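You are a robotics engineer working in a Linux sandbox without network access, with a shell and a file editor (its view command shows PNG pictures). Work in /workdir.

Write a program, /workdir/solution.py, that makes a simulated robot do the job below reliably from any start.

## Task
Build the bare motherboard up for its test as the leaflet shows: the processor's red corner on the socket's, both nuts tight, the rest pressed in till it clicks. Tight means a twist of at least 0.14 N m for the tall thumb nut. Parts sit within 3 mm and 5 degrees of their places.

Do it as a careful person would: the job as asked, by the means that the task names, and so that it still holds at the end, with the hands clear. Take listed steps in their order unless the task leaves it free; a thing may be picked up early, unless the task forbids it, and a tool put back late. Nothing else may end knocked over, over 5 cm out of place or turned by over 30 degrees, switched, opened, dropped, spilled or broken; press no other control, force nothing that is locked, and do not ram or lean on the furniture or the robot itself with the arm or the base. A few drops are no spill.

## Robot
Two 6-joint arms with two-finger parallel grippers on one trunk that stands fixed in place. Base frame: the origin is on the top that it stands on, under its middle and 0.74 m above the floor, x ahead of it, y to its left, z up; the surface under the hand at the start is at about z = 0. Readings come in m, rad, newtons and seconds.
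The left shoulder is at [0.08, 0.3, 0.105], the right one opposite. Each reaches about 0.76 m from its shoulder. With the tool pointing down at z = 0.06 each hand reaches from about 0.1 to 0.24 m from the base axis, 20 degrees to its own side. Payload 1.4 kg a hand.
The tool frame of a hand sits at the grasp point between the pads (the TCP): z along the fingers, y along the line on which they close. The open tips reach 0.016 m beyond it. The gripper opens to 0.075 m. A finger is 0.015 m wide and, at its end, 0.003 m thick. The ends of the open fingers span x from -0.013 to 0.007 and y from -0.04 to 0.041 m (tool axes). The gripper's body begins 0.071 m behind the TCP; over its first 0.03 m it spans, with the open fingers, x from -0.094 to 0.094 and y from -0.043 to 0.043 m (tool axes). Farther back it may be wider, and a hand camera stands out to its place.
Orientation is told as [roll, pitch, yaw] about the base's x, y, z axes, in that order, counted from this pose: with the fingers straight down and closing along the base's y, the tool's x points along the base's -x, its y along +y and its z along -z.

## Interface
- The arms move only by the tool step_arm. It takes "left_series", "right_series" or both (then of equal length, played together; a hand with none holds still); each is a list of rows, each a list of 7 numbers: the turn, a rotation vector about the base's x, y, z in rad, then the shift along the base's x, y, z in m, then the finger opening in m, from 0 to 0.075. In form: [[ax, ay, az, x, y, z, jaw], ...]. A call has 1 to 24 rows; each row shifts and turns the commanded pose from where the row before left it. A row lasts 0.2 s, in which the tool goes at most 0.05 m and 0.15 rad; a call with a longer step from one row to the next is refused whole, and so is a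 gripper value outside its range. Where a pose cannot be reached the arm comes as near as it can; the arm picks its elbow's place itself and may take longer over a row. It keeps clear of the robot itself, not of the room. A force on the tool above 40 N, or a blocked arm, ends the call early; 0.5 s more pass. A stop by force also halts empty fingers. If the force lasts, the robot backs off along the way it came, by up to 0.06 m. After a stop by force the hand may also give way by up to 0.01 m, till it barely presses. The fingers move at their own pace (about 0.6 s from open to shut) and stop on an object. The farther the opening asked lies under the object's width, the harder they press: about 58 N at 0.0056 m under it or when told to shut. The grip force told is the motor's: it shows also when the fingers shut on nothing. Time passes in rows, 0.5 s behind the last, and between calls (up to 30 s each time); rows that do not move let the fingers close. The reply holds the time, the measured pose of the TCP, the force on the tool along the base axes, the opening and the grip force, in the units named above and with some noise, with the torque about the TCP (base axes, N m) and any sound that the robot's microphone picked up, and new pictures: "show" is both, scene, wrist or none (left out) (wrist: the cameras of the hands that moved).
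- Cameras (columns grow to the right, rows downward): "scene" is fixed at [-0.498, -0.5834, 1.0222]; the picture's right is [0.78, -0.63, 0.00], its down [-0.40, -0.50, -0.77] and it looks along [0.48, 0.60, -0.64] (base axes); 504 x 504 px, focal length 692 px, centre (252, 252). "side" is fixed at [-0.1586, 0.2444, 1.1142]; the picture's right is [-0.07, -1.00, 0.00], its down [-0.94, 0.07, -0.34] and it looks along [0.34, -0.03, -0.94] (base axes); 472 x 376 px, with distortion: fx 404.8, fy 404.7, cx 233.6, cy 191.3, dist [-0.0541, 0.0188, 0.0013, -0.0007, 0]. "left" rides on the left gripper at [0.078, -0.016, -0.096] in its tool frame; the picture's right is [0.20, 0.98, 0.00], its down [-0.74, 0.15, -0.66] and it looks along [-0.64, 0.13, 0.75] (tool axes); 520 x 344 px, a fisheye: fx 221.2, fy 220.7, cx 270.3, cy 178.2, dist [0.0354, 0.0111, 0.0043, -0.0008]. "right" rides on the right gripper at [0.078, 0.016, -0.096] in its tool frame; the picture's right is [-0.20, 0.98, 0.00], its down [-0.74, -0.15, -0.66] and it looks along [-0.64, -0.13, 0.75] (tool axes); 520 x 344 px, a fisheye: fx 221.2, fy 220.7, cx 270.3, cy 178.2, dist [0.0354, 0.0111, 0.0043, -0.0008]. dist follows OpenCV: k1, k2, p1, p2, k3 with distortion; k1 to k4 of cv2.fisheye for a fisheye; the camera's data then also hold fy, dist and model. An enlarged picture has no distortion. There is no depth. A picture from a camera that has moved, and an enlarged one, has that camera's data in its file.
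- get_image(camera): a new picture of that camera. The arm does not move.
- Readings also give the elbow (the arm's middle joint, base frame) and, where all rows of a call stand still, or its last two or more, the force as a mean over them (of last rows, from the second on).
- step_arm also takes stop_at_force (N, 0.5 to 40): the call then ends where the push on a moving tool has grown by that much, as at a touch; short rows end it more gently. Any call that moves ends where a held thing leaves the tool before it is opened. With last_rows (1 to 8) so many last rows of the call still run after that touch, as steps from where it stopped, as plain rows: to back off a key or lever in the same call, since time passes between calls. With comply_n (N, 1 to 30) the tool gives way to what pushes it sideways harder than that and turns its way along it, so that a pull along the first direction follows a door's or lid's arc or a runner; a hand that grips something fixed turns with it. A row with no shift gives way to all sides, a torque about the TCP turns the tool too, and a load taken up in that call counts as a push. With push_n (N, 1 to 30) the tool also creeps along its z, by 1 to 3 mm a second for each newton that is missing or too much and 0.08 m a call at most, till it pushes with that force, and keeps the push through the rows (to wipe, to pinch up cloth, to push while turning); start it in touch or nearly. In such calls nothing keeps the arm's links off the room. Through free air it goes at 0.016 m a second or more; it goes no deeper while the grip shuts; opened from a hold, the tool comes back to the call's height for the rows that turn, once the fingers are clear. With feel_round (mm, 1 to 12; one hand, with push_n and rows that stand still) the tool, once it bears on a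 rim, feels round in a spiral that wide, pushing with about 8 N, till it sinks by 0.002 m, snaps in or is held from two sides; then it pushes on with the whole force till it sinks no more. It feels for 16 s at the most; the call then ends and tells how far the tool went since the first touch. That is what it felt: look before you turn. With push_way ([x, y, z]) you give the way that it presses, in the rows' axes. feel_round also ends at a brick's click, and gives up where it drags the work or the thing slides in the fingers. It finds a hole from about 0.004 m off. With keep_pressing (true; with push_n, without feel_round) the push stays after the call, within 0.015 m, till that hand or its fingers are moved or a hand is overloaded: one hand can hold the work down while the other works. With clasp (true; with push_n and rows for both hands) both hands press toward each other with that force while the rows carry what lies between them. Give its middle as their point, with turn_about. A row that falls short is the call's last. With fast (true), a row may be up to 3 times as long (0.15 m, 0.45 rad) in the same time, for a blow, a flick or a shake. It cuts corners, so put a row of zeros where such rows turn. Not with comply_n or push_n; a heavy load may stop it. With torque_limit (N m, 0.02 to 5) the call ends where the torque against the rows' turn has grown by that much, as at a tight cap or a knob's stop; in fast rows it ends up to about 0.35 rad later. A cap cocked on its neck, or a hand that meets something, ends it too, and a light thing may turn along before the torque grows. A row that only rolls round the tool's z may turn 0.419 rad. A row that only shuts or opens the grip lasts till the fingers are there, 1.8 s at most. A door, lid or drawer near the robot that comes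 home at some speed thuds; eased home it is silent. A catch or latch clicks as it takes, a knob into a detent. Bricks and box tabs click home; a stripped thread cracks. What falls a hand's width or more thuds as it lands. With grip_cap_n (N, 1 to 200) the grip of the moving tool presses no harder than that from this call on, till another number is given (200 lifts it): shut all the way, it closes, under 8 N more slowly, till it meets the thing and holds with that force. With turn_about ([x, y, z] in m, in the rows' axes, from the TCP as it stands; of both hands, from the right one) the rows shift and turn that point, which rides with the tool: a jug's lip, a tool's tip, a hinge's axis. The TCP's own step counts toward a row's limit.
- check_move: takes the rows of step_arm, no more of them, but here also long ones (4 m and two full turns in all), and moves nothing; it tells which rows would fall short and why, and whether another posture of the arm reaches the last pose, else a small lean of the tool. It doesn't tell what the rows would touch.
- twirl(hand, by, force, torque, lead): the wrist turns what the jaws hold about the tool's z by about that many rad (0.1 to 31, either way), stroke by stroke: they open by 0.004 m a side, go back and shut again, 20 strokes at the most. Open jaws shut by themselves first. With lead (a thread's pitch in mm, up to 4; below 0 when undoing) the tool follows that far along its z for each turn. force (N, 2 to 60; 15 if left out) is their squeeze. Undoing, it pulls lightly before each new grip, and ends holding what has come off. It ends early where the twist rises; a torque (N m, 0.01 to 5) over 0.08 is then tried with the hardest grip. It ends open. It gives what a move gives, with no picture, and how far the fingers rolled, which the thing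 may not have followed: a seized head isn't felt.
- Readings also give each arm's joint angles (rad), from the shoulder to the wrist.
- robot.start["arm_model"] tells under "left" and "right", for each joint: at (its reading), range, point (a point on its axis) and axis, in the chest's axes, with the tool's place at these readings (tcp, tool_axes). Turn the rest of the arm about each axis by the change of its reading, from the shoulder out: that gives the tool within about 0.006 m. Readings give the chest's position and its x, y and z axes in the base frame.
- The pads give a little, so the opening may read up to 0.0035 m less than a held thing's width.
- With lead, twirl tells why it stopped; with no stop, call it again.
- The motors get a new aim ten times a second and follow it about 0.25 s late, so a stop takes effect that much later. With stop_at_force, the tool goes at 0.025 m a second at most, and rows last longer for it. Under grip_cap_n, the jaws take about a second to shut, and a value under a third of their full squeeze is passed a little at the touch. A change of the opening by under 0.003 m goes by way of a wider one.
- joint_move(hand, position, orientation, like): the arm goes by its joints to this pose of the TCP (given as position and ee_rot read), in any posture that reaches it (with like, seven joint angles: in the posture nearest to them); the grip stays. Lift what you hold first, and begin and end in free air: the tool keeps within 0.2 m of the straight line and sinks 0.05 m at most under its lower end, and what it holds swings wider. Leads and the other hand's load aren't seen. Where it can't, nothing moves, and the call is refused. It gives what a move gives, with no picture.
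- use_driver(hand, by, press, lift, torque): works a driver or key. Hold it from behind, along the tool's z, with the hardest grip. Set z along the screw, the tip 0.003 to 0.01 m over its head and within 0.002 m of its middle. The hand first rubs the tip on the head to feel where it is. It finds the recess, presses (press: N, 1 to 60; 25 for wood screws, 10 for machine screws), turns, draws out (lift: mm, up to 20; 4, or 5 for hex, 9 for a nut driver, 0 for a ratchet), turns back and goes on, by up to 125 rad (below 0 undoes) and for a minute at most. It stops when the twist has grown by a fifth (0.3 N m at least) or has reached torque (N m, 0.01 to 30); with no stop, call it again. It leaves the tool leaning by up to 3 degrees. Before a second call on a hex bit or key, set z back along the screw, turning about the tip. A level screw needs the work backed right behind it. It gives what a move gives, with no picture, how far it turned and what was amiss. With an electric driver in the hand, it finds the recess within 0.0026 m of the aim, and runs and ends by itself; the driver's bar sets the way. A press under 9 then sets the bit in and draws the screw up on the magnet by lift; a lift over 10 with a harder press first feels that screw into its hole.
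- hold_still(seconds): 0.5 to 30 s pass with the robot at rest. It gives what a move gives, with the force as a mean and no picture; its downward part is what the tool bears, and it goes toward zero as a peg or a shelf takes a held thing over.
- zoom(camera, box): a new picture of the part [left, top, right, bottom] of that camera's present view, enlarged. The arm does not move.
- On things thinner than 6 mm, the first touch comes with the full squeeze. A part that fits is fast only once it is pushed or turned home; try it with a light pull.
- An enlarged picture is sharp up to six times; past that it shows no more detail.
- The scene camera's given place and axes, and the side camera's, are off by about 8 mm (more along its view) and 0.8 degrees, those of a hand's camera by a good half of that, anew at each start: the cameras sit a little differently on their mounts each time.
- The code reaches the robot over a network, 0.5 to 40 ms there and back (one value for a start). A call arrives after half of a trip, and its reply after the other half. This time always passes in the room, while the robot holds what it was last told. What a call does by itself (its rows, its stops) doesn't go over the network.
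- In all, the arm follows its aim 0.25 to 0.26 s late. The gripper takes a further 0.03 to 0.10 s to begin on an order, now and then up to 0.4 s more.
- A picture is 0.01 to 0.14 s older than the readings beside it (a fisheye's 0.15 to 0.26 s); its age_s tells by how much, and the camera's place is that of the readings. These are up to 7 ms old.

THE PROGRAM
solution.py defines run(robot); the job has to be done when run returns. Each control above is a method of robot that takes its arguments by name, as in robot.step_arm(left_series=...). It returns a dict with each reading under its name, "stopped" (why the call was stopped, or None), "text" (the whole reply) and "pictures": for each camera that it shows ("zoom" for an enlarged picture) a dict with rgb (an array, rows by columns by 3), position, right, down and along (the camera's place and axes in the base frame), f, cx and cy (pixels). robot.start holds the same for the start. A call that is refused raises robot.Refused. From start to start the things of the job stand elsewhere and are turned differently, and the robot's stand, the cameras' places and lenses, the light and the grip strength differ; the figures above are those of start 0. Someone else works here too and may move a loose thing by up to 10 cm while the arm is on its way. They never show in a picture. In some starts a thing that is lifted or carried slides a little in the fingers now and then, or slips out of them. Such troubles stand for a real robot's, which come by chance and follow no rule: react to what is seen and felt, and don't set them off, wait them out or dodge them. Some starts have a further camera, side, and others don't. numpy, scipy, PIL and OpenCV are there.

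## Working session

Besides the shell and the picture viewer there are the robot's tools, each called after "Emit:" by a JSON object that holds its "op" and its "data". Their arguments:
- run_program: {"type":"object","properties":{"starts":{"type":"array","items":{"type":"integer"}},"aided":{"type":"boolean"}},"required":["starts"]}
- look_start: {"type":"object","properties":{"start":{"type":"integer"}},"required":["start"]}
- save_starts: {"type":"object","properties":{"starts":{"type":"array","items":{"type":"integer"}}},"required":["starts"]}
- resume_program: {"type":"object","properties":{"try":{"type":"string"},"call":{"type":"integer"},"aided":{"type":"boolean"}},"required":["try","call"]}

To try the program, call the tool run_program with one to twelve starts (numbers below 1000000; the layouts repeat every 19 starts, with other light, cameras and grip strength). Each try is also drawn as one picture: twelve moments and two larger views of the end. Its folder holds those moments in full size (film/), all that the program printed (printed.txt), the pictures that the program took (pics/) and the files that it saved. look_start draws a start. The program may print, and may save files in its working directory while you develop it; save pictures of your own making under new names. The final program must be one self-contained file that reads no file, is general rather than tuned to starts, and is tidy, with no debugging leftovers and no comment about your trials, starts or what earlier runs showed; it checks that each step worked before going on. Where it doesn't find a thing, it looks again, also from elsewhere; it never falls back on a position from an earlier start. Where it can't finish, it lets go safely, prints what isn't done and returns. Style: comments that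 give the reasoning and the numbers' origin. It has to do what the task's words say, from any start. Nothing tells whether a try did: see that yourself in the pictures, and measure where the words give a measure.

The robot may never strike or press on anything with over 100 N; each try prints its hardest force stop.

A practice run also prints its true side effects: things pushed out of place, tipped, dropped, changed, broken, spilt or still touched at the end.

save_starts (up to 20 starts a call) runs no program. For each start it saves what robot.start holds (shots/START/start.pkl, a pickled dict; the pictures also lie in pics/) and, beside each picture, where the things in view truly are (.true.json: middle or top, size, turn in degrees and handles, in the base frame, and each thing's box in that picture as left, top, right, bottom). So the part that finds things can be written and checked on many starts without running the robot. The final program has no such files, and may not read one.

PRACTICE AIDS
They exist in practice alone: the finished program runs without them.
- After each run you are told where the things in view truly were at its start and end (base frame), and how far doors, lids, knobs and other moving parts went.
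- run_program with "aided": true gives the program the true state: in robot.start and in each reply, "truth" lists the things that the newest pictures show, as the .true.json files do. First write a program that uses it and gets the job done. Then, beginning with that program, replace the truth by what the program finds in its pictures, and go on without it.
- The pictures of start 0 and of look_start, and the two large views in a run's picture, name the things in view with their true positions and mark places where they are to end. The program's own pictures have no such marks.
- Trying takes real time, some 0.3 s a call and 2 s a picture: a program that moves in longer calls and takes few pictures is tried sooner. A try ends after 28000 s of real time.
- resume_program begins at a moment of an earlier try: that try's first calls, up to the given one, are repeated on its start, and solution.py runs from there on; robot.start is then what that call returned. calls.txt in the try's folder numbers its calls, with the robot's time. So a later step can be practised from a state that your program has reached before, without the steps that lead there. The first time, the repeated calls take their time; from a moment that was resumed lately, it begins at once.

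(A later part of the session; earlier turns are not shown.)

```bash
cd /workdir; cat src/j_arm.py src/k_bench.py
```

```text
from i_search import *


# ---------------------------------------------------------------------------------------------
# Moving an arm and looking with its camera
# ---------------------------------------------------------------------------------------------

class Trouble(Exception):
    """A step did not work. What was in hand is made safe, and the step is begun anew."""


class Arm:
    """An arm of the bench.

    `aim` and `read` are its commanded and read tool poses in the base frame, `tool` the true one
    in the world. `load` is the thing in its fingers and `hold` that thing's pose in the tool as
    last measured; `grasp` is that pose and `width` the opening as they were when the fingers shut."""

    # Drawn back and high, out of the way of the cameras and of the other arm.
    RESTING = np.array([0, -0.45, 1.5, 1.35, 0, 0])
    # About how far (m) a radian of each joint moves the farthest part of the hand.
    LEVERS = np.array([0.45, 0.45, 0.35, 0.25, 0.2, 0.14])
    # The joints' stiffness (N m per rad), from the torques read while pressing.
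    STIFFNESS = np.array([80, 80, 80, 10, 10, 10])
    # What the calibration leaves unexplained, at the tool.
    WOBBLE = spread(0.0015, 0.35 * MM)
    # The joints that move the hand across the arm's plane, and those that move it within.
    GROUPS = np.array([(1, 0, 0, 0, 1, 1), (0, 1, 1, 1, 0, 0)])

    def __init__(self, bench, side):
        start = bench.robot.start
        self.bench, self.side, self.lens = bench, side, start['pictures'][side]
        self.linkage = Linkage(start['arm_model'][side], np.array(start['chest position']))
        eye = inv(read_pose(start, side)) @ camera_pose(self.lens)
        self.calibration = Calibration(self.linkage, eye)
        self.first_q = self.linkage.solve(read_pose(start, side))[0]
        self.q, self.came = self.first_q, 0.0
        self.note(start)
        self.aim, self.jaw = self.read, self.opening
        self.load = self.hold = self.grasp = self.width = None

    def note(self, reply):
        self.read, self.opening = read_pose(reply, self.side), reply[self.side + '_opening']
        self.twist = reply[self.side + '_torque'][2]
        q = self.linkage.solve(self.read)[0]
        self.came = np.clip(self.came + (q[0] - self.q[0]) / 0.003, -1, 1)
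        self.q, self.tool = q, self.calibration.tool(q, self.came)

    def skeleton(self, q):
        """The linkage's skeleton as it truly is in the world."""
        tool, joints = self.linkage.skeleton(q + self.calibration.joint_errors(q))
        base = self.calibration.base()
        return base @ tool @ self.calibration.hand(), apply(base, joints)

    def bodies(self, q):
        """The arm as something that is in the way: its links, then fingers, palm and wrist."""
        tool, joints = self.skeleton(q)
        links = [(shape, pose(joints[k], facing(joints[k + 1] - joints[k])))
                 for k, shape in ((0, LINK), (2, LINK), (4, MOTOR))]
        return links + hand_bodies(tool, self.opening)

    def clearance(self, q, opening, bodies, most=10 * MM, loaded=False):
        """The least distance of the arm in these postures from the bodies and from itself."""
        tool, joints = self.skeleton(q)
        centres, radii, outer = hand_centres(tool, opening), HAND_RADII, np.mod(OUTER_BALLS, len(HAND_RADII))
        if loaded and self.load:
            points = self.load.shape.edge_points[:150]
            centres = np.concatenate([centres, apply(tool @ self.hold, points)], -2)
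            radii, outer = np.r_[radii, np.zeros(len(points))], np.r_[outer, len(radii) + np.arange(30)]
        links = LINK_BALLS @ joints
        own = norm(centres[..., outer, None, :] - links[..., None, :7, :]).min(-1) - radii[outer]
        others = clearance(np.concatenate([centres, links], -2), np.r_[radii, [LINK_RADIUS] * len(LINK_BALLS)],
                           bodies, most)
        return np.minimum(own.min(-1) - LINK_RADIUS, others)

    def rows(self, aims):
        """The rows that lead through these aims, with the fingers told to be at `jaw`."""
        aims = np.array([self.aim, *aims])
        aims[:, :3, 3] = aims[:, :3, 3].round(4)  # as the robot does; else its roundings would add up
        return {self.side + '_series': [[*map(float, step), float(np.clip(self.jaw, 0, WIDEST))]
                                        for step in step_between(aims[:-1], aims[1:])]}

    def play(self, aims, **options):
        for first in range(0, len(aims), 24):
            some = aims[first:first + 24]
            reply = self.bench.call('step_arm', **self.rows(some), **options)
            # After a stop or a row that fell short, the next rows count from where the hand got to.
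            self.aim = self.read if reply['stopped'] or 'out of reach' in reply['text'] else some[-1]
            if reply['stopped']:
                raise Trouble(reply['stopped'])

    def aims_through(self, postures):
        """Aims along straight joint moves, in steps a tenth short of the limits of a row."""
        aims = []
        for start, end in zip([self.linkage.solve(self.aim)[0], *postures], postures):
            for count in itertools.count(1):
                tools = self.linkage.tool(np.linspace(start, end, count + 1))
                shift, turn = gap_between(tools[:-1], tools[1:])
                if shift.max() < 0.045 and turn.max() < 0.135:
                    break
            # A short last row lets the lagging arm catch up before it turns a corner.
            aims += [*tools[1:-1], self.linkage.tool(end + (start - end) * 0.2 / count), tools[-1]]
        return np.array(aims)

    def allows(self, postures):
        """Whether the robot would let the arm go this way. It is asked only where that is in doubt."""
        aims = self.aims_through(postures)
        if guard_gap(self.linkage, self.linkage.solve(aims)[0]).min() > 40 * MM:
            return True
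        try:
            reply = self.bench.robot.check_move(**self.rows(aims[::-1 - len(aims) // 24][::-1]))
        except self.bench.robot.Refused:
            return False
        return 'fall short' not in reply['text']

    def slide(self, aim, pace=15 * MM, rest=0):
        """Moves the aim along a straight line at this pace a row, and rests there for some rows."""
        step = step_between(self.aim, aim)
        count = int(max(norm(step[3:]) / pace, norm(step[:3]) / 0.1)) + 1
        self.play([*nudged(self.aim, np.outer(np.arange(count) + 1, step / count))] + [aim] * rest)

    def route(self, goal, margin, guard):
        """Postures that lead to the goal by this margin clear of everything and with this guard gap,
        or with less near tight ends.

        Two trees of straight moves grow from the ends, toward random postures, till they meet."""
        bodies, ends = self.bench.bodies(self) + self.bench.unseen, np.array([self.q, goal])
        opening = self.opening if self.load else max(self.opening, self.jaw)

        def freedom(q):
            return np.c_[self.clearance(q, opening, bodies, margin, True) / margin, guard_gap(self.linkage, q) / guard]

        tight = freedom(ends) - 1 * MM / margin

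        def advance(a, b):
            q = np.linspace(a, b, int(np.abs(a - b) @ self.LEVERS / margin) + 2)
            away = norm((q[:, None] - ends) * self.LEVERS)[..., None]
            wanted = np.minimum((tight + 0.1 * away / margin).min(1), 1)
            for first in range(0, len(q), 12):
                free = (freedom(q[first:first + 12]) >= wanted[first:first + 12]).all(1)
                if not free.all():
                    return q[max(first + np.argmin(free) - 2, 0)]
            return b

        if advance(self.q, goal) is goal:
            return [goal]
        random, trees = self.bench.random, [[[self.q]], [[goal]]]
        for tree in trees:
            lifted, room = self.calibration.posture(shifted(self.calibration.tool(tree[0][0]), 0.05 * Z))
            tree += [tree[0] + [advance(tree[0][0], lifted)]] if room > 0.02 else []
        for wild in np.linspace(0.2, 1.2, 100):
            via = self.q + random.uniform(-0.1, 1.1) * (goal - self.q)
            via[1:5] += random.uniform(0.1, 2.5 * wild) * (self.RESTING - via)[1:5] / (1 + wild)
            via = np.clip(via + random.normal(size=6) * 0.3 * wild ** 2,
                          self.linkage.low + 0.1, self.linkage.high - 0.1)
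            for tree in trees:
                nearest = min(tree, key=lambda path: norm((path[-1] - via) * self.LEVERS) * random.uniform(1, 2))
                tree.append(nearest + [advance(nearest[-1], via)])
            if all(tree[-1][-1] is via for tree in trees):
                path, short = trees[0][-1] + trees[1][-1][-2::-1], [0]
                while short[-1] < len(path) - 1:
                    short.append(next(k for k in range(len(path) - 1, 0, -1)
                                      if k == short[-1] + 1 or advance(path[short[-1]], path[k]) is path[k]))
                return [path[k] for k in short[1:]]
        return None

    def way_to(self, goal):
        """The widest route that the robot allows, or else one that it will follow as near as it can."""
        ways = []
        for margin, guard in ((15, 25), (15, 45), (7, 25), (7, 45), (4, 15)):
            way = self.route(goal, margin * MM, guard * MM)
            if way and self.allows(way):
                return way
            ways += [way] if way else []
        self.bench.log('NO ALLOWED WAY', len(ways), self.q * 1e3, goal * 1e3)
        if not ways:
            raise Trouble('the %s arm finds no free way' % self.side)
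        return ways[0]

    def travel(self, goal):
        """Goes to a posture by a free way. Friction leaves a joint up to 0.03 rad short."""
        for allowed in (0.03, 0.05, 0.05):
            if np.abs(goal - self.q).max() > allowed:
                self.play(self.aims_through(self.way_to(goal)))
                # Rows only add to the commanded pose, so what is known of it is kept true by where
                # the hand comes to rest in free air.
                share = 1.0 if np.abs(goal - self.q).max() > 0.05 else 0.12
                self.aim = nudged(self.aim, share * step_between(self.aim, self.read))
        if np.abs(goal - self.q).max() > 0.1:
            raise Trouble('the %s arm did not get where it was sent' % self.side)

    def park(self):
        self.travel(self.RESTING)

    def posture(self, tool):
        q, room = self.calibration.posture(tool)
        if room < -0.05:
            raise Trouble('out of the %s arm\'s reach' % self.side)
        return q

    def glide(self, tool, pace=15 * MM):
        """A straight move to a near pose."""
        self.slide(self.linkage.tool(self.posture(tool)), pace)

    def shift(self, by, pace=15 * MM):
        """Moves the aim as it stands, corrections and all, along a vector of the world."""
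        here, there = self.linkage.tool(self.calibration.posture(shifted(self.tool, np.outer((0, 1), by)))[0])
        self.slide(nudged(self.aim, step_between(here, there)), pace)

    def settle(self, tool, sideways, upright, angle, point=TIP * Z):
        """Glides to a pose and corrects till a point of the tool is that near (mm). Tells if it is.

        The joints stick and slip by some thousandths of a radian, so each correction is a new
        throw: joints that are about right are left alone, and the demands ease a little each time."""
        def miss(at):
            off = (apply(at, point) - apply(tool, point)) / MM
            return np.max([norm(off[..., :2]) / sideways, np.abs(off[..., 2]) / upright,
                           gap_between(at, tool)[1] / angle], 0)

        self.glide(tool, 8 * MM)
        wanted = aimed = self.posture(tool)
        for tries in range(20):
            if miss(self.tool) < 1 + tries / 10:
                return True
            errors = (wanted - self.calibration.posture(self.tool)[0]) * self.GROUPS
            shares = miss(self.calibration.tool(wanted - errors))
            aimed = aimed + errors[shares >= min(0.6, shares.max())].sum(0)
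            if norm((aimed - wanted) * self.LEVERS) > 12 * MM:
                break
            self.slide(self.linkage.tool(aimed))
        self.bench.log('UNSETTLED', tries, step_between(tool, self.tool) / MM)
        self.glide(tool)
        return False

    def leaning(self, tool, point, force):
        """The aim with which a point of the tool, held at this pose, presses with this force alone.

        The wrist is far softer than the rest, so an aim that is merely too deep would tip the hand."""
        q = self.posture(tool)
        read, points, axes = self.linkage.chain(q)
        torques = force @ np.cross(axes, apply(read, point) - points).T
        return self.linkage.tool(q + torques / self.STIFFNESS)

    def set_jaw(self, jaw, **options):
        self.jaw = jaw
        self.play([self.aim] * 2, **options)

    def view(self, points, *sought):
        """An enlarged picture that takes in these points."""
        self.bench.wait()
        camera = self.tool @ self.calibration.eye
        local = apply(inv(camera), points)
        flat = np.clip(local[:, :2] / np.maximum(local[:, 2:], 0.01), -1.1, 1.1)
        corners = np.array(list(itertools.product(*zip(flat.min(0), flat.max(0)))))
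        angle = np.arctan(norm(corners))[:, None]
        bent = unit(corners) * angle * (1 + self.lens['dist'][0] * angle ** 2) * self.lens['f']
        # The enlarged picture spans the box's corners, so the innermost of them bound the box.
        left, top, right, bottom = bent[:2, 0].max(), bent[::2, 1].max(), bent[2:, 0].min(), bent[1::2, 1].min()
        picture = self.bench.zoom(self.side, np.array([left, top]), np.array([right, bottom]))
        doubt = (self.calibration.camera_covariance(self.q, self.came)
                 + carried(self.WOBBLE, camera[:3, 3] - self.tool[:3, 3]))
        blockers = self.bench.bodies(self, *sought) + self.bodies(self.q)[:1] + hand_bodies(self.tool, self.opening)[:2]
        if self.load and self.load not in sought:
            blockers.append((self.load.shape, self.load.pose))
        return View(picture, camera, doubt, blockers)

    def viewpoint(self, points, distance, earlier=(), sought=(), slope=55 * DEG):
        """The best posture from which to see these points, and its cost.

        Best is near to the present posture, about that far off, unlike the earlier eyes, and at
        about that slope: from straight above, flat faces glare."""
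        random, count, target = self.bench.random, 4000, points.mean(0)
        out = target - apply(self.bench.base, self.linkage.foot)
        angles = random.normal(size=(3, count, 1)) * [[[0.5]], [[0.4]], [[1.3]]]
        turns = (rot(Z * np.arctan2(out[1], out[0])) @ rot(Y * (angles[0] - 0.25)) @ rot(X * angles[1])
                 @ rot(Z * angles[2]) @ np.diag([-1.0, 1, -1]))
        # The camera sees past its own fingertips from 0.25 rad above its axis on.
        rays = unit(random.uniform((-0.3, -0.65, 1), (0.3, -0.4, 1), (count, 3)))
        far = np.exp(random.uniform(-0.4, 1.1, count) * random.random(count))
        ahead = apply(self.calibration.eye, rays * (distance * far)[:, None])
        tools = pose(target - np.einsum('nij,nj->ni', turns, ahead), turns)
        q, room = self.calibration.posture(tools)
        eyes = apply(tools, self.calibration.eye[:3, 3])
        ways = unit(eyes - target)
        costs = (1.5 * norm((q - self.q) * self.LEVERS) + 2 * np.abs(np.log(far))
                 + 4 * (np.arcsin(ways[:, 2]) - slope) ** 2)
        costs[(room < 0.1) | (guard_gap(self.linkage, q) < 35 * MM)] = np.inf
        for eye in earlier:
            costs += 2 * np.exp(-(norm(ways - unit(eye - target)) / 0.5) ** 2)
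        best = np.argsort(costs)[:min(np.isfinite(costs).sum(), 150)]
        bodies = self.bench.bodies(self) + self.bench.unseen
        gaps = self.clearance(q[best], max(self.opening, self.jaw), bodies, 20 * MM, True)
        best = best[gaps >= 20 * MM][:20]
        if not len(best):
            return None, np.inf
        blockers = self.bench.bodies(self, *sought)
        costs = costs[best] + [4 * hidden(points, eye, blockers).mean() for eye in eyes[best]]
        return q[best[np.argmin(costs)]], costs.min()

    def learn_from(self, view):
        """Improves the calibration by an anchored view. Gives the board's pose as the arm then has it."""
        doubt = view.doubt + carried(self.WOBBLE, view.eye - self.tool[:3, 3])
        self.calibration.sights.append((self.q, self.came, view.camera, whitener(doubt)))
        self.calibration.learn()
        self.tool = self.calibration.tool(self.q, self.came)
        return self.tool @ self.calibration.eye @ inv(view.camera)

    def find_fingers(self):
        """Sets the camera's place on the hand by a look at the fingers, wide and nearly shut."""
        eye = self.calibration.eye
        views = []
        for jaw in (WIDEST, 20 * MM):
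            self.set_jaw(jaw)
            shape = hand_bodies(self.tool, self.opening)[0][0]
            view = self.view(apply(self.tool, around(shape.corners[shape.corners[:, 2] > -0.02], 10 * MM)))
            view.camera, view.blockers = eye, [(PALM, np.eye(4))]
            views.append((view, shape))
        frame, doubt = np.eye(4), carried(spread(0.003, 5 * MM), -eye[:3, 3])
        for view, shape in views:
            frame, doubt, quality = fit_edges(view, shape, frame, 2 * doubt, 300)
        if quality > 0.4:
            self.calibration.eye = inv(frame) @ eye
        return quality > 0.4
from j_arm import *


# ---------------------------------------------------------------------------------------------
# The bench: the robot, and what is known of the things on the table
# ---------------------------------------------------------------------------------------------

class Thing:
    """One part: its pose and that pose's covariance, where known. `shunned` is an added cost of
    each arm's grips that went wrong, `tries` how often it was tried since it was laid in the open,
    and `pressed` whether it has been felt or heard to go home."""

    def __init__(self, kind):
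        self.kind, self.shape, self.name = kind, kind.shape, kind.name
        self.pose = self.doubt = None
        self.shunned, self.tries, self.pressed = np.zeros((2, 1)), 0, False

    @property
    def middle(self):
        return apply(self.pose, self.shape.middle)

    def points(self, reach=0.0):
        return around(apply(self.pose, self.shape.edge_points[:40]), reach)


class Bench:
    """`base` is the robot's base frame in the world, `clicks` how many have been heard so far, and
    `unseen` the room that the arms keep out of while a part may be anywhere."""

    def __init__(self, robot):
        self.robot, self.random = robot, np.random.default_rng(0)
        self.arms = [Arm(self, side) for side in ('left', 'right')]
        self.things = [Thing(kind) for kind in KINDS for _ in kind.seats]
        self.base, self.still, self.clicks = np.eye(4), True, 0
        self.unseen = [(UNSEEN, np.eye(4))]
        self.log = getattr(robot, 'log', None)  # DEV

    def other(self, arm):
        return self.arms[arm is self.arms[0]]

    def holder(self, thing):
        return next((arm for arm in self.arms if arm.load is thing), None)

    def call(self, control, **arguments):
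        reply = getattr(self.robot, control)(**arguments)
        for arm in self.arms:
            arm.note(reply)
            if arm.load:
                arm.load.pose = arm.tool @ arm.hold
        self.still = control == 'hold_still'
        self.clicks += bool(re.search('heard:.*(snap|click)', reply['text']))
        return reply

    def wait(self):
        """A hand's picture is a quarter of a second old, so the arm must have stood that long."""
        if not self.still:
            self.call('hold_still', seconds=0.5)

    def zoom(self, camera, first, last):
        """The enlarged picture between two corners, in pixels from the camera's centre."""
        lens = self.robot.start['pictures'][camera]
        centre, size = np.array([lens['cx'], lens['cy']]), np.array(lens['rgb'].shape[1::-1])
        half = np.clip((last - first) / 2, size[0] / 16, size / 2)
        middle = np.clip(centre + (first + last) / 2, half, size - half)
        box = [int(edge) for edge in np.r_[middle - half, middle + half]]
        return self.robot.zoom(camera=camera, box=box)['pictures']['zoom']

    def bodies(self, *without):
        """The (shape, pose) of everything known, but for these things, and these arms with their loads."""
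        without += tuple(arm.load for arm in self.arms if arm in without)
        bodies = STATION + [(MAST, self.base)]
        for arm in self.arms:
            bodies.append((FOOT, self.base @ pose(arm.linkage.foot)))
            bodies += [] if arm in without else arm.bodies(arm.q)
        return bodies + [(thing.shape, thing.pose) for thing in self.things
                         if thing.pose is not None and thing not in without]

    def find_board(self):
        """Sets the world frame roughly, by the colours in the first picture that shows the board."""
        best = np.eye(4), 0.0
        for camera in (None, 'scene', 'left', 'right'):
            picture = self.zoom(camera, -170, 170) if camera else self.robot.start['pictures']['scene']
            best = max(best, board_by_colour(View(picture, camera_pose(picture), None)), key=lambda find: find[1])
            if best[1] > 0.35:
                break
        if best[1] < 0.15:
            raise Trouble('no camera shows the board')
        self.base = inv(best[0])
        for arm in self.arms:
            arm.calibration.told_base = self.base
            arm.tool = arm.calibration.tool(arm.q)

    def calibrate(self, arm):
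        """Looks at the board from one side after another, till the arm's errors are known."""
        corners, eyes, sights = BOARD.edge_points[:60], [], arm.calibration.sights
        self.other(arm).park()
        for _ in range(18):
            q = arm.viewpoint(corners, 0.23, eyes)[0]
            if q is None:
                continue
            arm.travel(q)
            view = arm.view(corners if sights else around(corners, 0.05))
            eyes.append(view.eye)
            found = anchor(view, 40 if len(sights) > 2 else 300)
            if not found and not sights:
                rough = board_by_colour(view)[0]
                view.camera = inv(rough) @ view.camera
                found = norm(rough[:3, 3]) < 0.1 and anchor(view, 300)
            self.log('sight', arm.side, found, view=view, thing=(BOARD, np.eye(4)))
            if found:
                arm.learn_from(view)
            if len(sights) >= 10:
                return
        raise Trouble('the %s hand does not see the board well' % arm.side)

    def place_stand(self):
        """The readings are true in the first postures, so the hands' places then give the stand's."""
        read, true = (np.array([getattr(arm, model).tool(arm.first_q)[:3, 3] * [1, 1, 0] for arm in self.arms])
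                      for model in ('linkage', 'calibration'))
        a, b = read[0] - read[1], true[0] - true[1]
        turn = rot(Z * np.arctan2(np.cross(a, b)[2], a @ b))
        self.base = pose(true.mean(0) - turn @ read.mean(0), turn)

    def places(self, arm):
        """Points over the free table that are nearer to this arm than to the other."""
        places = np.array(list(itertools.product(np.arange(-270, 241, 30), np.arange(-420, 461, 30), [20]))) * MM
        fixed = [body for body in self.bodies(*self.arms) if body[0] in (SURROUNDINGS, MAST, FOOT)]
        places = places[clearance(places[:, None], 0.0, fixed) > 0]
        places[covers(BOARD, places), 2] += PCB_TOP * MM
        own, other = (norm(places - apply(self.base, a.linkage.foot)) for a in (arm, self.other(arm)))
        return places[own < other]

    def survey(self, arm, places):
        """Views in which each of these places shows from two sides, at a millimetre a pixel."""
        wanted, views, shown = np.ones(len(places)), [], []
        patches = norm(places[:, None] - places) < 0.13
        while (patches @ wanted).max(initial=0) > 3:
            gains = patches @ wanted
            patch = patches[np.argmax(np.sqrt(gains) - 10 * norm(places - arm.tool[:3, 3]) - 99 * (gains <= 3))]
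            patch = patch & (wanted > 0.1 * wanted[patch].max())
            earlier = [view.eye for view, mask in zip(views, shown) if mask[patch].mean() > 0.3]
            self.other(arm).park()
            q = arm.viewpoint(places[patch], 0.27, earlier)[0]
            wanted[patch] *= 0.6
            if q is None:
                continue
            arm.travel(q)
            view = arm.view(around(places[patch], 0.08))
            mask = (view.holds(view.pixels(places), 20) & ~view.blocked(places)
                    & (norm(places - view.eye) < 1.3 * MM * view.f))
            wanted[mask] *= np.where(patch, 0.33, 0.2)[mask]
            views.append(view)
            shown.append(mask)
            self.log('survey', arm.side, patch.sum(), mask.sum(), view.f, view=view)
        return views

    def search(self, things, middle=np.zeros(3), reach=np.inf):
        """Surveys the table this far round a point, and seeks these things in the views."""
        for arm in self.arms:
            arm.park()
        for thing in things:
            thing.pose = None
        self.unseen, evidence = [(UNSEEN, np.eye(4))], []
        for arm in self.arms:
            places = self.places(arm)
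            evidence += map(Evidence, self.survey(arm, places[norm((places - middle)[:, :2]) < reach]))
        self.unseen = []

        def accept(thing, sighting, least):
            self.log('found', thing.name, sighting.quality, sighting.merit, at=(thing, sighting.pose))
            if sighting.quality > least:
                thing.pose, thing.doubt = sighting.pose, sighting.doubt
                for each in evidence:
                    each.pass_over(thing.shape, thing.pose)

        for thing in things:
            for place in thing.kind.holders:
                if thing.pose is None and all(norm(frame[:3, 3] - place) > 0.01 for _, frame in self.bodies()):
                    accept(thing, best_of(sight(evidence, thing.shape, guess, spread(0.02, 0.7 * MM))
                                          for guess in pose(place) @ SPINS[::2]), 0.6)
        # A small part can look like a bit of a large one, and the white button like many things.
        for thing in sorted(things, key=lambda thing: (thing.kind is BUTTON, -looks(thing.shape)[3].mean())):
            if thing.pose is None and evidence:
                accept(thing, seek(evidence, thing.kind, self.random), 0.5)

    def close_views(self, thing):
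        """Close views of a thing, from one side after another: first two, then three, then four."""
        evidence = []
        for _ in range(4):
            eyes = [each.view.eye for each in evidence]
            choices = [arm.viewpoint(thing.points(), 0.12 + thing.shape.radius, eyes, [thing], 45 * DEG) + (arm,)
                       for arm in self.arms]
            q, _, arm = min(choices, key=lambda choice: choice[1])
            if q is None:
                continue
            self.other(arm).park()
            arm.travel(q)
            view = arm.view(around(thing.middle, 1.2 * thing.shape.radius + 20 * MM), thing)
            if covers(BOARD, thing.middle):
                wide = arm.view(around(thing.middle, 0.09))
                if anchor(wide):
                    view.camera, view.doubt = wide.camera, wide.doubt
            evidence.append(Evidence(view))
            if len(evidence) > 1:
                yield evidence

    def inspect(self, thing):
        """Measures a loose thing from near by. Tells whether it is there."""
        sighting, evidence = Sighting(), []
        for evidence in self.close_views(thing):
            sighting = seek(evidence, thing.kind, self.random, thing.pose)
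            if not 0.45 < sighting.quality < 0.75:
                break
        for each in evidence:  # DEV
            self.log('inspect', thing.name, sighting.quality, sighting.merit, at=(thing, sighting.pose), view=each.view)
        if sighting.quality > 0.55:
            thing.pose, thing.doubt = sighting.pose, sighting.doubt
        return sighting.quality > 0.55

    def locate(self, thing):
        """Finds a loose thing where it was, or as far off as someone may have moved it, or anywhere."""
        last = None if thing.pose is None else thing.middle
        if last is not None and self.inspect(thing):
            return
        for area in ([] if last is None else [(last, 0.15)]) + [(), ()]:
            self.search([thing], *area)
            if thing.pose is not None and self.inspect(thing):
                return
        raise Trouble('it is nowhere to be seen')
```

```bash
cd /workdir; cat src/l_plan.py
```

```text
from k_bench import *


# ---------------------------------------------------------------------------------------------
# Planning the grips that take a part from where it lies to its seat. Costs stand for risk: about
# 0.5 for a good grip, about 1 for a millimetre of clearance, 2.5 for a change of grip.
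# ---------------------------------------------------------------------------------------------

STANDOFF = 30 * MM  # a hand comes and goes this far along its fingers
SLACK = 5 * MM      # and is opened this much wider than its grip
HOVER = 15 * MM     # a part comes and goes this far above where it meets its socket
REGRIP = 2.5


def backed(tool, by=STANDOFF):
    return tool @ pose(-by * Z)


def gap_cost(gap):
    return np.where(gap > -0.2 * MM, 1.5 / (np.maximum(gap / MM, -0.2) + 0.5), np.inf)


def posture_costs(arm, tools):
    """The postures for these tool poses, and a cost that grows near a joint's end or the guard."""
    q, room = arm.calibration.posture(tools)
    guard = guard_gap(arm.linkage, q)
    costs = 0.05 / np.maximum(room, 0.04) + np.exp(-guard / (12 * MM))
    return q, np.where((room > 0.04) & (guard > -15 * MM), costs, np.inf)


def visit(tool, lift):
    """The tool's poses as it comes to a grip and lifts the part."""
    return np.stack([backed(tool, share * STANDOFF) for share in (1, 0.6, 0.3, 0)] + [shifted(tool, lift * Z)], -3)


def reach_costs(bench, thing, frame, lift=STANDOFF):
    """For each arm and grip, the cost of getting the hand to the part at this pose, and both away."""
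    tools, widths, _ = thing.kind.grips
    costs = np.full((2, len(tools)), np.inf)
    downward = np.flatnonzero((frame @ tools)[:, 2, 2] < -0.4)
    at = frame @ tools[downward]
    for arm, row in zip(bench.arms, costs):
        q, strain = posture_costs(arm, visit(at, lift))
        within = np.isfinite(strain).all(1)
        if within.any():
            grips = downward[within]
            bodies = bench.bodies(thing, *bench.arms) + bench.other(arm).bodies(arm.RESTING)
            gaps = arm.clearance(q[within], widths[grips, None] + SLACK, bodies, 8 * MM).min(1)
            row[grips] = gap_cost(gaps) + strain[within].max(1) + 1 + at[within, 2, 2]
    return costs


@lru_cache(None)
def sharing_costs(kind):
    """For each two grips, the cost of having both hands on the part at once."""
    tools, widths, _ = kind.grips
    centres = hand_centres(tools, widths + SLACK)
    # Only the fingers are placed to the millimetre; the rest of the hands keep farther apart.
    radii = HAND_RADII + np.clip(-0.15 * HAND_BALLS[:, 2], 0, 12 * MM)
    gaps = np.full((len(tools),) * 2, -1.0)
    for k, (tool, width) in enumerate(zip(tools, widths)):
        apart = np.flatnonzero(tools[:k, :3, 2] @ tool[:3, 2] < 0.55)
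        if len(apart):
            gaps[k, apart] = clearance(centres[apart], radii, hand_bodies(tool, width + SLACK), 8 * MM)
    return 2 * gap_cost(np.maximum(gaps, gaps.T) - 0.5 * MM)


def meeting_pose(bench, thing, grips):
    """A pose of the part in the air at which the left and the right hand can take these grips."""
    tools, widths, _ = thing.kind.grips
    random, count = bench.random, 4000
    places = apply(bench.base, random.uniform((0.17, -0.1, 0.13), (0.38, 0.1, 0.33), (count, 3)))
    frames = pose(places, Rotation.random(count, random).as_matrix()) @ pose(-thing.shape.middle)
    strain = np.zeros(count)
    for arm, grip in zip(bench.arms, grips):
        for by in (0, 1.5 * STANDOFF):
            strain = np.maximum(strain, posture_costs(arm, backed(frames @ tools[grip], by))[1])
            frames, strain = frames[strain < 0.4], strain[strain < 0.4]
    bodies = bench.bodies(thing, *bench.arms)
    for frame in frames[np.argsort(strain)[:30]]:
        if all(arm.clearance(arm.posture(backed(frame @ tools[grip], by)), widths[grip], bodies, 25 * MM) >= 25 * MM
               for arm, grip in zip(bench.arms, grips) for by in (0, 1.5 * STANDOFF)):
            return frame
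    return None


def room_around(bench, thing, frames):
    """How far the part would lie, at these poses, from other things and from the mat's edge."""
    points = apply(frames, thing.shape.edge_points[:30])
    outside = (np.abs(points - MAT.middle) - MAT.half)[..., :2].max(-1)
    bodies = [body for body in bench.bodies(thing, *bench.arms) if body[0] not in (MAT, TABLE)]
    return np.minimum(clearance(points, 0.0, bodies, 30 * MM), np.maximum(outside.min(-1), -outside.max(-1)))


def resting_poses(bench, thing):
    """Where the part may be stood upright for a new grip: between the arms, or in front of one."""
    spots = np.array(list(itertools.product(np.arange(-220, 130, 15), np.arange(-310, 311, 15), [0]))) * MM
    spots[:, 2] = ground(spots)
    spots = spots[room_around(bench, thing, pose(spots)[:, None] @ SPINS).min(1) > 15 * MM]
    if not thing.kind.stands or not len(spots):
        return []
    wanted = apply(bench.base, np.array([(0.22, 0, 0), (0.25, 0.15, 0), (0.25, -0.15, 0)]))
    return [pose(spot) @ spin for spot in spots[np.unique(norm(spots - wanted[:, None]).argmin(1))] for spin in SPINS]


def lying_pose(arm, sides=SIDES):
    """An open, handy place for the load as it is held: upright if it stands, else on a broad side."""
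    bench, thing, random, count = arm.bench, arm.load, arm.bench.random, 6000
    foot = apply(bench.base, arm.linkage.foot) * [1, 1, 0]
    places = random.uniform((-0.22, -0.33, 0), (0.15, 0.43, 0), (count, 3))
    frames = pose(places, rot(np.outer(random.uniform(0, 2 * np.pi, count), Z))) @ random.choice(sides, count)
    frames = grounded(thing.shape, frames @ pose(-thing.shape.middle), True)
    # Where the fingers reach below the part, it has that far to fall.
    hand = hand_centres(frames @ inv(arm.hold), arm.width + SLACK)
    fall = np.maximum((ground(hand) + HAND_RADII + 0.5 * MM - hand[..., 2]).max(1), 0)
    frames = shifted(frames, fall[:, None] * Z)
    q, strain = posture_costs(arm, visit(frames @ inv(arm.hold), STANDOFF))
    height = apply(frames, thing.shape.middle)[:, 2] - ground(places)
    costs = (3 * strain.max(1) + fall / (2 * MM) + height / (8 * MM) - 2 * thing.kind.stands * frames[:, 2, 2]
             + ((norm(places - foot) - 0.26) / 0.12) ** 2 + 10 * gap_cost(room_around(bench, thing, frames) - 5 * MM))
    bodies = [body for body in bench.bodies(arm) if body[0] not in (MAT, TABLE)]
    for k in np.argsort(costs)[:np.isfinite(costs).sum()]:
        if arm.clearance(q[k], arm.width + SLACK, bodies, 8 * MM, True).min() >= 8 * MM:
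            bench.log('lay', costs[k], frames[k, :3, 3] / MM, fall[k] / MM)
            return frames[k]
    raise Trouble('there is no room to put it down')


def rough_grip(bench, thing):
    """A grip that will do to lift a part out of an awkward place: an arm, the tool's pose in the
    part's axes and an opening. Listed grips are thrown askew, and the best are bred further."""
    tools, widths, own = thing.kind.grips
    random, count, best = bench.random, 3000, (np.inf,)
    # The turns and shifts of the tool, and how much more or less than 10 mm it is opened too wide.
    most = np.array([0.5, 0.2, 0.45, 14 * MM, 1 * MM, 5 * MM, 7 * MM])
    depths = np.arange(3, 15, 1.5)
    probes = np.array([(0, -way * inward, 16 - depth)
                       for way in (1, -1) for inward in (0.5, 3) for depth in depths]) * MM
    for arm, shunned in zip(bench.arms, thing.shunned):
        bodies = bench.bodies(*bench.arms) + bench.other(arm).bodies(arm.RESTING)
        grips = random.choice(np.argsort((thing.pose @ tools)[:, 2, 2])[:len(tools) // 3], count)
        skews = random.uniform(-1, 1, (count, 7))
        for size in (0.4, 0.25, 0.15, 0):
            at = tools[grips] @ nudged(PAD, (skews * most)[:, :6]) @ inv(PAD)
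            spans = widths[grips] / dot(at[:, :3, 1], tools[grips, :3, 1])
            openings = np.minimum(spans + 10 * MM + skews[:, 6] * most[6], WIDEST)
            points = apply(at, probes - spans[:, None, None] * np.sign(probes) * Y / 2).reshape(-1, 3)
            bitten = thing.shape.gaps(points, np.full(len(points), 1 * MM), 0.0).reshape(count, 2, 2, -1) < 0
            bite = (bitten * depths).max((2, 3)).min(1)
            q, strain = posture_costs(arm, visit(thing.pose @ at, STANDOFF))
            costs = (own + shunned)[grips] + strain.max(1) + 6 / (bite + 0.001) + skews[:, 0] ** 2 + skews[:, 2] ** 2
            kept = np.flatnonzero(costs < 100)[:500]
            if not len(kept):
                break
            gaps = arm.clearance(q[kept, :4], openings[kept, None], bodies, 5 * MM).min(1)
            costs = costs[kept] + gap_cost(np.maximum(gaps, 0)) + 3 * np.maximum(-gaps / MM, 0)
            order = np.argsort(costs)
            if gaps[order[0]] > -0.5 * MM and costs.min() < best[0]:
                best = costs.min(), arm, at[kept[order[0]]], openings[kept[order[0]]]
                note = grips[kept[order[0]]], gaps[order[0]] / MM, bite[kept[order[0]]], skews[kept[order[0]]], strain[kept[order[0]]].max()  # DEV
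            parents = random.choice(kept[order[:25]], count)
            grips, skews = grips[parents], np.clip(skews[parents] + size * random.normal(size=(count, 7)), -1, 1)
    if len(best) == 1:
        raise Trouble('no hand gets at it')
    bench.log('rough', best[0], best[1].side, *note)
    return best[1:]


Step = namedtuple('Step', 'how arm grip pose')


def plan_grips(bench, thing, seat):
    """The cheapest chain of steps that ends in the seat, if any, each with the part's pose in it.

    It begins with the grip of the hand that holds the part, if one does."""
    kind, holder = thing.kind, bench.holder(thing)
    tools, _, own = kind.grips
    own = own + thing.shunned
    if holder:
        first = np.full(own.shape, np.inf)
        shift, turn = gap_between(tools, inv(holder.hold))
        first[bench.arms.index(holder), np.argmin(shift + 0.03 * turn)] = 0
    else:
        first = reach_costs(bench, thing, thing.pose)
    goals, lift = shifted(seat @ kind.turns, kind.drop * Z), kind.entry - kind.drop + HOVER
    lasts = np.array([reach_costs(bench, thing, goal, lift) for goal in goals])
    # A part goes in best from straight above its middle.
    lasts += 3 * (1 + tools[:, 2, 2]) + norm((tools @ PAD)[:, :2, 3]) / 0.04
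    rests, resting, sharing = None, np.full((1, *own.shape), np.inf), np.full((len(tools),) * 2, np.inf)
    meetings = {}

    def allowed(costs, side, grip, frame, lift=STANDOFF):
        """Asks the robot about a grip, and strikes it from the costs if it is refused."""
        arm = bench.arms[side]
        q = arm.calibration.posture(visit(frame @ tools[grip], lift))[0]
        if guard_gap(arm.linkage, q).min() < 40 * MM and not arm.allows([arm.RESTING, *q]):
            bench.log('refused', arm.side, grip, guard_gap(arm.linkage, q).min() / MM)
            costs[side, grip] = np.inf
        return np.isfinite(costs[side, grip])

    for _ in range(150):
        if rests is None and (first + own + lasts.min(0)).min() > 2 * REGRIP:
            rests, sharing = resting_poses(bench, thing), sharing_costs(kind).copy()
            resting = np.array([reach_costs(bench, thing, rest) for rest in rests] + [resting[0]])
        # ahead[k] is the cost from each grip on, with k changes of grip at the most.
        ahead = [own + lasts.min(0)]
        for _ in range(3):
            handed = np.array([(sharing + ahead[-1][1]).min(1), (sharing.T + ahead[-1][0]).min(1)])
            rested = (resting + (resting + ahead[-1]).min((1, 2), keepdims=True)).min(0)
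            ahead.append(np.minimum(ahead[0], own + REGRIP + np.minimum(handed, rested)))
        total = first + ahead.pop()
        if not np.isfinite(total.min()):
            break
        side, grip = np.unravel_index(np.argmin(total), total.shape)
        chain = [] if holder else [Step('pick', bench.arms[side], grip, thing.pose)]
        sound = holder or allowed(first, side, grip, thing.pose)
        while ahead and sound:
            later = ahead.pop()
            handed = (sharing.T if side else sharing)[grip] + later[1 - side]
            rested = resting[:, side, grip, None, None] + resting + later
            if lasts[:, side, grip].min() <= REGRIP + min(handed.min(), rested.min()):
                break
            if rested.min() < handed.min():
                rest, *taken = np.unravel_index(np.argmin(rested), rested.shape)
                sound = all(allowed(resting[rest], *each, rests[rest]) for each in ((side, grip), taken))
                side, grip = taken
                chain.append(Step('rest', bench.arms[side], grip, rests[rest]))
                continue
            pair = (np.argmin(handed), grip) if side else (grip, np.argmin(handed))
            if pair not in meetings:
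                meetings[pair] = meeting_pose(bench, thing, pair)
            sound = meetings[pair] is not None
            if not sound:
                left, right = (gap_between(tools, tools[k])[1] < 0.1 for k in pair)
                sharing[np.ix_(left, right)] = np.inf
            side, grip = 1 - side, pair[1 - side]
            chain.append(Step('hand', bench.arms[side], grip, meetings[pair]))
        turn = np.argmin(lasts[:, side, grip])
        if sound and allowed(lasts[turn], side, grip, goals[turn], lift):
            bench.log('plan', thing.name, total.min(), [(s.how, s.arm.side, int(s.grip)) for s in chain])
            return chain + [Step('seat', bench.arms[side], grip, seat @ kind.turns[turn])]
    bench.log('NO PLAN', np.isfinite(first).sum(1), np.isfinite(lasts.min(0)).sum(1))
    return []
```

```bash
cd /workdir; cat src/m_handle.py
```

```text
from l_plan import *


# ---------------------------------------------------------------------------------------------
# Handling a part
# ---------------------------------------------------------------------------------------------

# How far a part may have turned (rad) and shifted (mm) along the tool's axes: if it sits as it was
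# taken, if it has slid, and if it has swung. The pads centre it and keep it flat between them.
HOLD_DOUBTS = np.array([[(0.01, 0.015, 0.005), (0.8, 0.25, 0.6)], [(0.03, 0.15, 0.01), (4, 0.3, 4)],
                        [(0.05, 0.5, 0.03), (7, 0.5, 7)]])


def holds_load(arm):
    return arm.opening > max(min(arm.width - 1 * MM, 0.8 * arm.width), 0.2 * MM)


def check_hold(arm):
    """Measures how the load sits in the fingers."""
    thing = arm.load
    arm.bench.wait()
    if not holds_load(arm):
        raise Trouble('it has slipped out of the fingers')
    view = arm.view(thing.points(10 * MM), thing)
    guess, pads, fits = arm.tool @ arm.grasp, (arm.tool @ PAD)[:3, 3], []
    for turn, shift in HOLD_DOUBTS:
        doubt = carried(carried(spread(turn, shift * MM), turn=arm.tool[:3, :3]), guess[:3, 3] - pads)
        fits.append(fit_edges(view, thing.shape, guess, doubt, 300 if fits else 30))
    slid = np.argmax([quality - 0.06 * k for k, (_, _, quality) in enumerate(fits)])
    frame, _, quality = fits[slid]
    arm.bench.log('hold', thing.name, [f[2] for f in fits], step_between(arm.grasp, inv(arm.tool) @ frame) / MM, at=(thing, frame), view=view)
    if quality < 0.35:
        raise Trouble('it does not sit in the fingers as it should')
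    thing.pose, arm.hold = frame, inv(arm.tool) @ frame
    arm.grasp = arm.hold if slid else arm.grasp


def overlap(shape, tool):
    """How far a hand must back off from a grip till its fingers are past the part."""
    x, _, z = apply(inv(tool), shape.edge_points).T
    return np.max(np.interp(x / MM, (-55, -9, 10, 40), (-43, 16, 16, -43)) * MM - z)


def best_opening(arm, tool, width):
    """The opening that best shares the room between a part of this width and its neighbours."""
    openings = np.minimum(width + np.arange(3, 12) * MM, WIDEST)
    gaps = [clearance(hand_centres(tool, openings), HAND_RADII, [body]) for body in arm.bench.bodies(arm)]
    return openings[np.argmin(np.exp(-np.array(gaps) / MM).sum(0))]


def close_on(arm, thing, tool, width):
    """Comes to a pose in the thing's axes, looks at it once more on the way, and shuts the fingers.
    Gives the pose in which they did shut."""
    arm.jaw = best_opening(arm, thing.pose @ tool, width)
    arm.travel(arm.posture(backed(thing.pose @ tool)))
    view = arm.view(thing.points(10 * MM), thing)
    doubt = thing.doubt + carried(view.doubt, thing.pose[:3, 3] - view.eye) + spread(0.01, 0.3 * MM)
    seen, _, quality = fit_edges(view, thing.shape, thing.pose, doubt, 100)
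    arm.bench.log('take', thing.name, quality, step_between(thing.pose, seen) / MM, (arm.jaw - width) / MM, at=(thing, seen), view=view)
    if quality < 0.45:
        raise Trouble('it is not where it was seen')
    if not (arm.settle(backed(seen @ tool, min(overlap(thing.shape, tool) + 6 * MM, STANDOFF)), 1.2, 1.2, 0.015)
            and arm.settle(seen @ tool, 0.9, 0.6, 0.015)):
        raise Trouble('something keeps the fingers from it')
    reached = inv(seen) @ arm.tool
    arm.set_jaw(0, grip_cap_n=200)
    arm.bench.log('shut', arm.opening / MM, width / MM, step_between(tool, reached) / MM)
    return reached


def take(arm, thing, grip):
    tool, width = thing.kind.grips[0][grip], thing.kind.grips[1][grip]
    # Shutting centres the part and squares it to the pads; the rest of the miss stays.
    miss = step_between(PAD, inv(tool) @ close_on(arm, thing, tool, width) @ PAD) * [1, 1, 0, 1, 0, 1]
    # The pads give by about a millimetre.
    if abs(arm.opening + 1 * MM - width) > 3 * MM or arm.opening < 0.2 * MM:
        raise Trouble('the fingers did not shut on it')
    arm.load, arm.width = thing, arm.opening
    arm.hold = arm.grasp = PAD @ inv(tool @ nudged(PAD, miss))


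def let_go(arm):
    arm.load = None
    arm.set_jaw(arm.opening + SLACK + 1 * MM)
    arm.glide(backed(arm.tool), 8 * MM)


def pick(arm, thing, grip):
    arm.bench.other(arm).park()
    take(arm, thing, grip)
    arm.shift(STANDOFF * Z, 6 * MM)
    check_hold(arm)


def set_down(arm, frame):
    thing = arm.load
    arm.travel(arm.posture(shifted(frame, STANDOFF * Z) @ inv(arm.hold)))
    arm.settle(shifted(frame, 3 * MM * Z) @ inv(arm.hold), 2, 1, 0.02)
    arm.shift(-3.5 * MM * Z, 2 * MM)
    let_go(arm)
    thing.pose, thing.doubt = frame, spread(0.03, 2 * MM)


def lay_open(bench, thing):
    """Lays a part down in an open place, out of the hand or from where it lies."""
    arm, sides = bench.holder(thing), SIDES
    if not arm:
        arm, tool, opening = rough_grip(bench, thing)
        bench.other(arm).park()
        arm.hold = arm.grasp = inv(close_on(arm, thing, tool, opening - SLACK))
        arm.load, arm.width, sides = thing, arm.opening, [pose(turn=thing.pose[:3, :3])]
        arm.shift(STANDOFF * Z, 6 * MM)
    set_down(arm, lying_pose(arm, sides))


def hand_over(taker, thing, grip, frame):
    giver = taker.bench.other(taker)
    giver.travel(giver.posture(frame @ inv(giver.hold)))
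    check_hold(giver)
    camera = giver.tool @ giver.calibration.eye
    thing.doubt = (carried(giver.calibration.camera_covariance(giver.q, giver.came), thing.pose[:3, 3] - camera[:3, 3])
                   + spread(0.01, 1 * MM))
    take(taker, thing, grip)
    let_go(giver)
    giver.park()
    check_hold(taker)


def hover(arm, goal):
    """Brings the load over its seat. Gives the seat's pose as this arm has it there."""
    thing, above = arm.load, shifted(goal, (arm.load.kind.entry + HOVER) * Z)
    arm.travel(arm.posture(above @ inv(arm.hold)))
    view = arm.view(around(goal[:3, 3], 0.09))
    if anchor(view):
        board = arm.learn_from(view)  # DEV
        arm.bench.log('board', step_between(goal, board @ goal) / MM)
        goal = board @ goal  # DEV: goal = arm.learn_from(view) @ goal
    check_hold(arm)
    lowest = arm.posture(shifted(goal, thing.kind.drop * Z) @ inv(arm.hold))
    if arm.clearance(lowest, arm.opening, arm.bench.bodies(arm)) < -1.5 * MM:
        raise Trouble('as it is held, the fingers would not let it down')
    return goal


def press_home(arm, goal):
    """Lowers the load from just over its seat and presses ever harder. Tells whether it went home."""
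    bench, thing, kind, clicks = arm.bench, arm.load, arm.load.kind, arm.bench.clicks

    def height():
        return thing.pose[2, 3] - goal[2, 3]

    def upright():
        return shifted(goal, max(height(), -2 * MM) * Z) @ inv(arm.hold)

    def home():
        return bench.clicks > clicks if kind.clicks else height() - kind.drop < min(kind.entry / 2, 2.5 * MM)

    arm.shift(-min(kind.entry + 4 * MM, 9 * MM) * Z, 2.5 * MM)
    bench.log('down', step_between(goal, thing.pose) / MM)
    if 5 * MM < height() < kind.entry - 3 * MM:  # it is on the studs
        arm.shift((kind.drop - height()) * Z, 2.5 * MM)
        # A hole can catch on a stud's shoulder. A push to each side in turn slides it off.
        for way in (X, Y, -X, -Y, 0):
            arm.slide(arm.leaning(shifted(goal, kind.drop * Z) @ inv(arm.hold), arm.hold[:3, 3], 3 * way - Z), 5 * MM)
            bench.log('wiggle', step_between(goal, thing.pose) / MM, at=(thing, thing.pose))
    # The latches take up to 14 N. A part that bears on the rim is not pressed as hard.
    for force in (3, 6, 10, 15, 20) if kind.clicks else (2, 5):
        if home() and (kind.clicks or kind.drop or force > 2) or (force > 10 and height() > kind.entry - 1.2 * MM):
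            break
        arm.slide(arm.leaning(upright(), arm.hold[:3, 3], -force * Z), 4 * MM, rest=1)
        bench.log('push', force, step_between(goal, thing.pose) / MM, np.array(bench.robot.last[arm.side + '_force']))
    done = home()
    arm.glide(upright() if done else arm.tool, 4 * MM)
    return done or bench.clicks > clicks


def insert(arm, goal):
    """Puts the load in its seat. If it stays on the rim, it is tried a little farther aside each time."""
    share, way = sunflower(8)
    for aside in np.r_[[(0, 0)], 1.7 * MM * np.sqrt(share) * way]:
        aim = shifted(hover(arm, goal), np.r_[aside, 0])
        for above, sideways, upright in ((7, 1, 3), (2.3, 0.45, 1.1)):
            arm.settle(shifted(aim, (arm.load.kind.entry + above * MM) * Z) @ inv(arm.hold),
                       sideways, upright, 0.008, arm.hold[:3, 3])
        arm.bench.log('hover', aside / MM, step_between(aim, arm.load.pose) / MM)
        if press_home(arm, aim):
            return let_go(arm)
        arm.shift((aim[2, 3] + arm.load.kind.entry + HOVER - arm.load.pose[2, 3]) * Z, 5 * MM)
    raise Trouble('it does not go into its seat')


def sits(kind, frame, goal):
    """Whether every corner of a part at this pose is down and where it belongs."""
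    # What has clicked is down; what lies on a rim is too high by its entry.
    highest = 3 * MM if kind.clicks else min(0.6 * kind.entry, 2.5 * MM)
    off = apply(frame @ kind.turns, kind.shape.corners) - apply(goal, kind.shape.corners)
    return ((off[..., 2] < highest) & (norm(off[..., :2]) < 3 * MM)).all(1).any()


def check_seat(bench, thing, goal):
    """Looks at a part that has been let go in its seat; at one with a front and a back, both ways round."""
    kind, thing.pose = thing.kind, goal
    guesses = goal @ (SPINS[::2] if len(kind.turns) == 1 else SPINS[:1])
    for evidence in bench.close_views(thing):
        seen = best_of(sight(evidence, kind.shape, guess, spread(turn, shift * MM))
                       for guess in guesses for turn, shift in ((0.01, 0.4), (0.03, 1))[:2 - kind.clicks])
        bench.log('seated?', thing.name, seen.quality, seen.quality and step_between(goal, seen.pose) / MM, at=(thing, seen.pose), view=evidence[-1].view)
        if seen.quality > 0.45 and sits(kind, seen.pose, goal):
            thing.pose, thing.doubt = seen.pose, seen.doubt
            return
    raise Trouble('it is not in its seat')


def install(bench, thing, seat):
    """Takes a part to its seat from wherever it is. If no grips lead there, or too many tries have
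    gone wrong, it is first laid in the open."""
    for _ in range(4):
        holder = bench.holder(thing)
        if not holder:
            bench.locate(thing)
        if thing.pressed and sits(thing.kind, thing.pose, seat):
            return
        thing.pressed, thing.tries = False, thing.tries + 1
        chain = plan_grips(bench, thing, seat) if thing.tries < (3 if holder else 5) else []
        if chain:
            return follow(bench, thing, chain)
        thing.tries = 0
        lay_open(bench, thing)
    raise Trouble('no grip takes it to its seat')


def follow(bench, thing, chain):
    """Does a chain of steps. If one goes wrong, grips like its own are shunned from then on."""
    tools = thing.kind.grips[0]
    for how, arm, grip, frame in chain:
        try:
            if how == 'rest':
                set_down(bench.holder(thing), frame)
            if how == 'hand':
                hand_over(arm, thing, grip, frame)
            elif how == 'seat':
                insert(arm, frame)
                thing.pressed = True
                check_seat(bench, thing, frame)
            else:
                pick(arm, thing, grip)
        except Trouble:
            shift, turn = gap_between(tools, tools[grip])
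            alike = np.exp(-(shift / (10 * MM)) ** 2 - (turn / 0.4) ** 2)
            thing.shunned = thing.shunned + np.outer([each is arm for each in bench.arms], alike)
            raise


def recover(bench):
    """After trouble, empty hands draw back and park, and a hand with a load lifts it clear."""
    bench.wait()
    for arm in bench.arms:
        if arm.load and not holds_load(arm):
            thing, arm.load = arm.load, None
            thing.pose = grounded(thing.shape, thing.pose[None], True)[0]
    for arm in sorted(bench.arms, key=lambda arm: bool(arm.load)):
        if not arm.load and arm.jaw == 0:
            arm.set_jaw(arm.opening + SLACK)
        if arm.clearance(arm.q, arm.opening, bench.bodies(arm), loaded=True) < 8 * MM:
            arm.shift(20 * MM * (Z if arm.load else -arm.tool[:3, 2]), 5 * MM)
        if not arm.load:
            arm.park()
```

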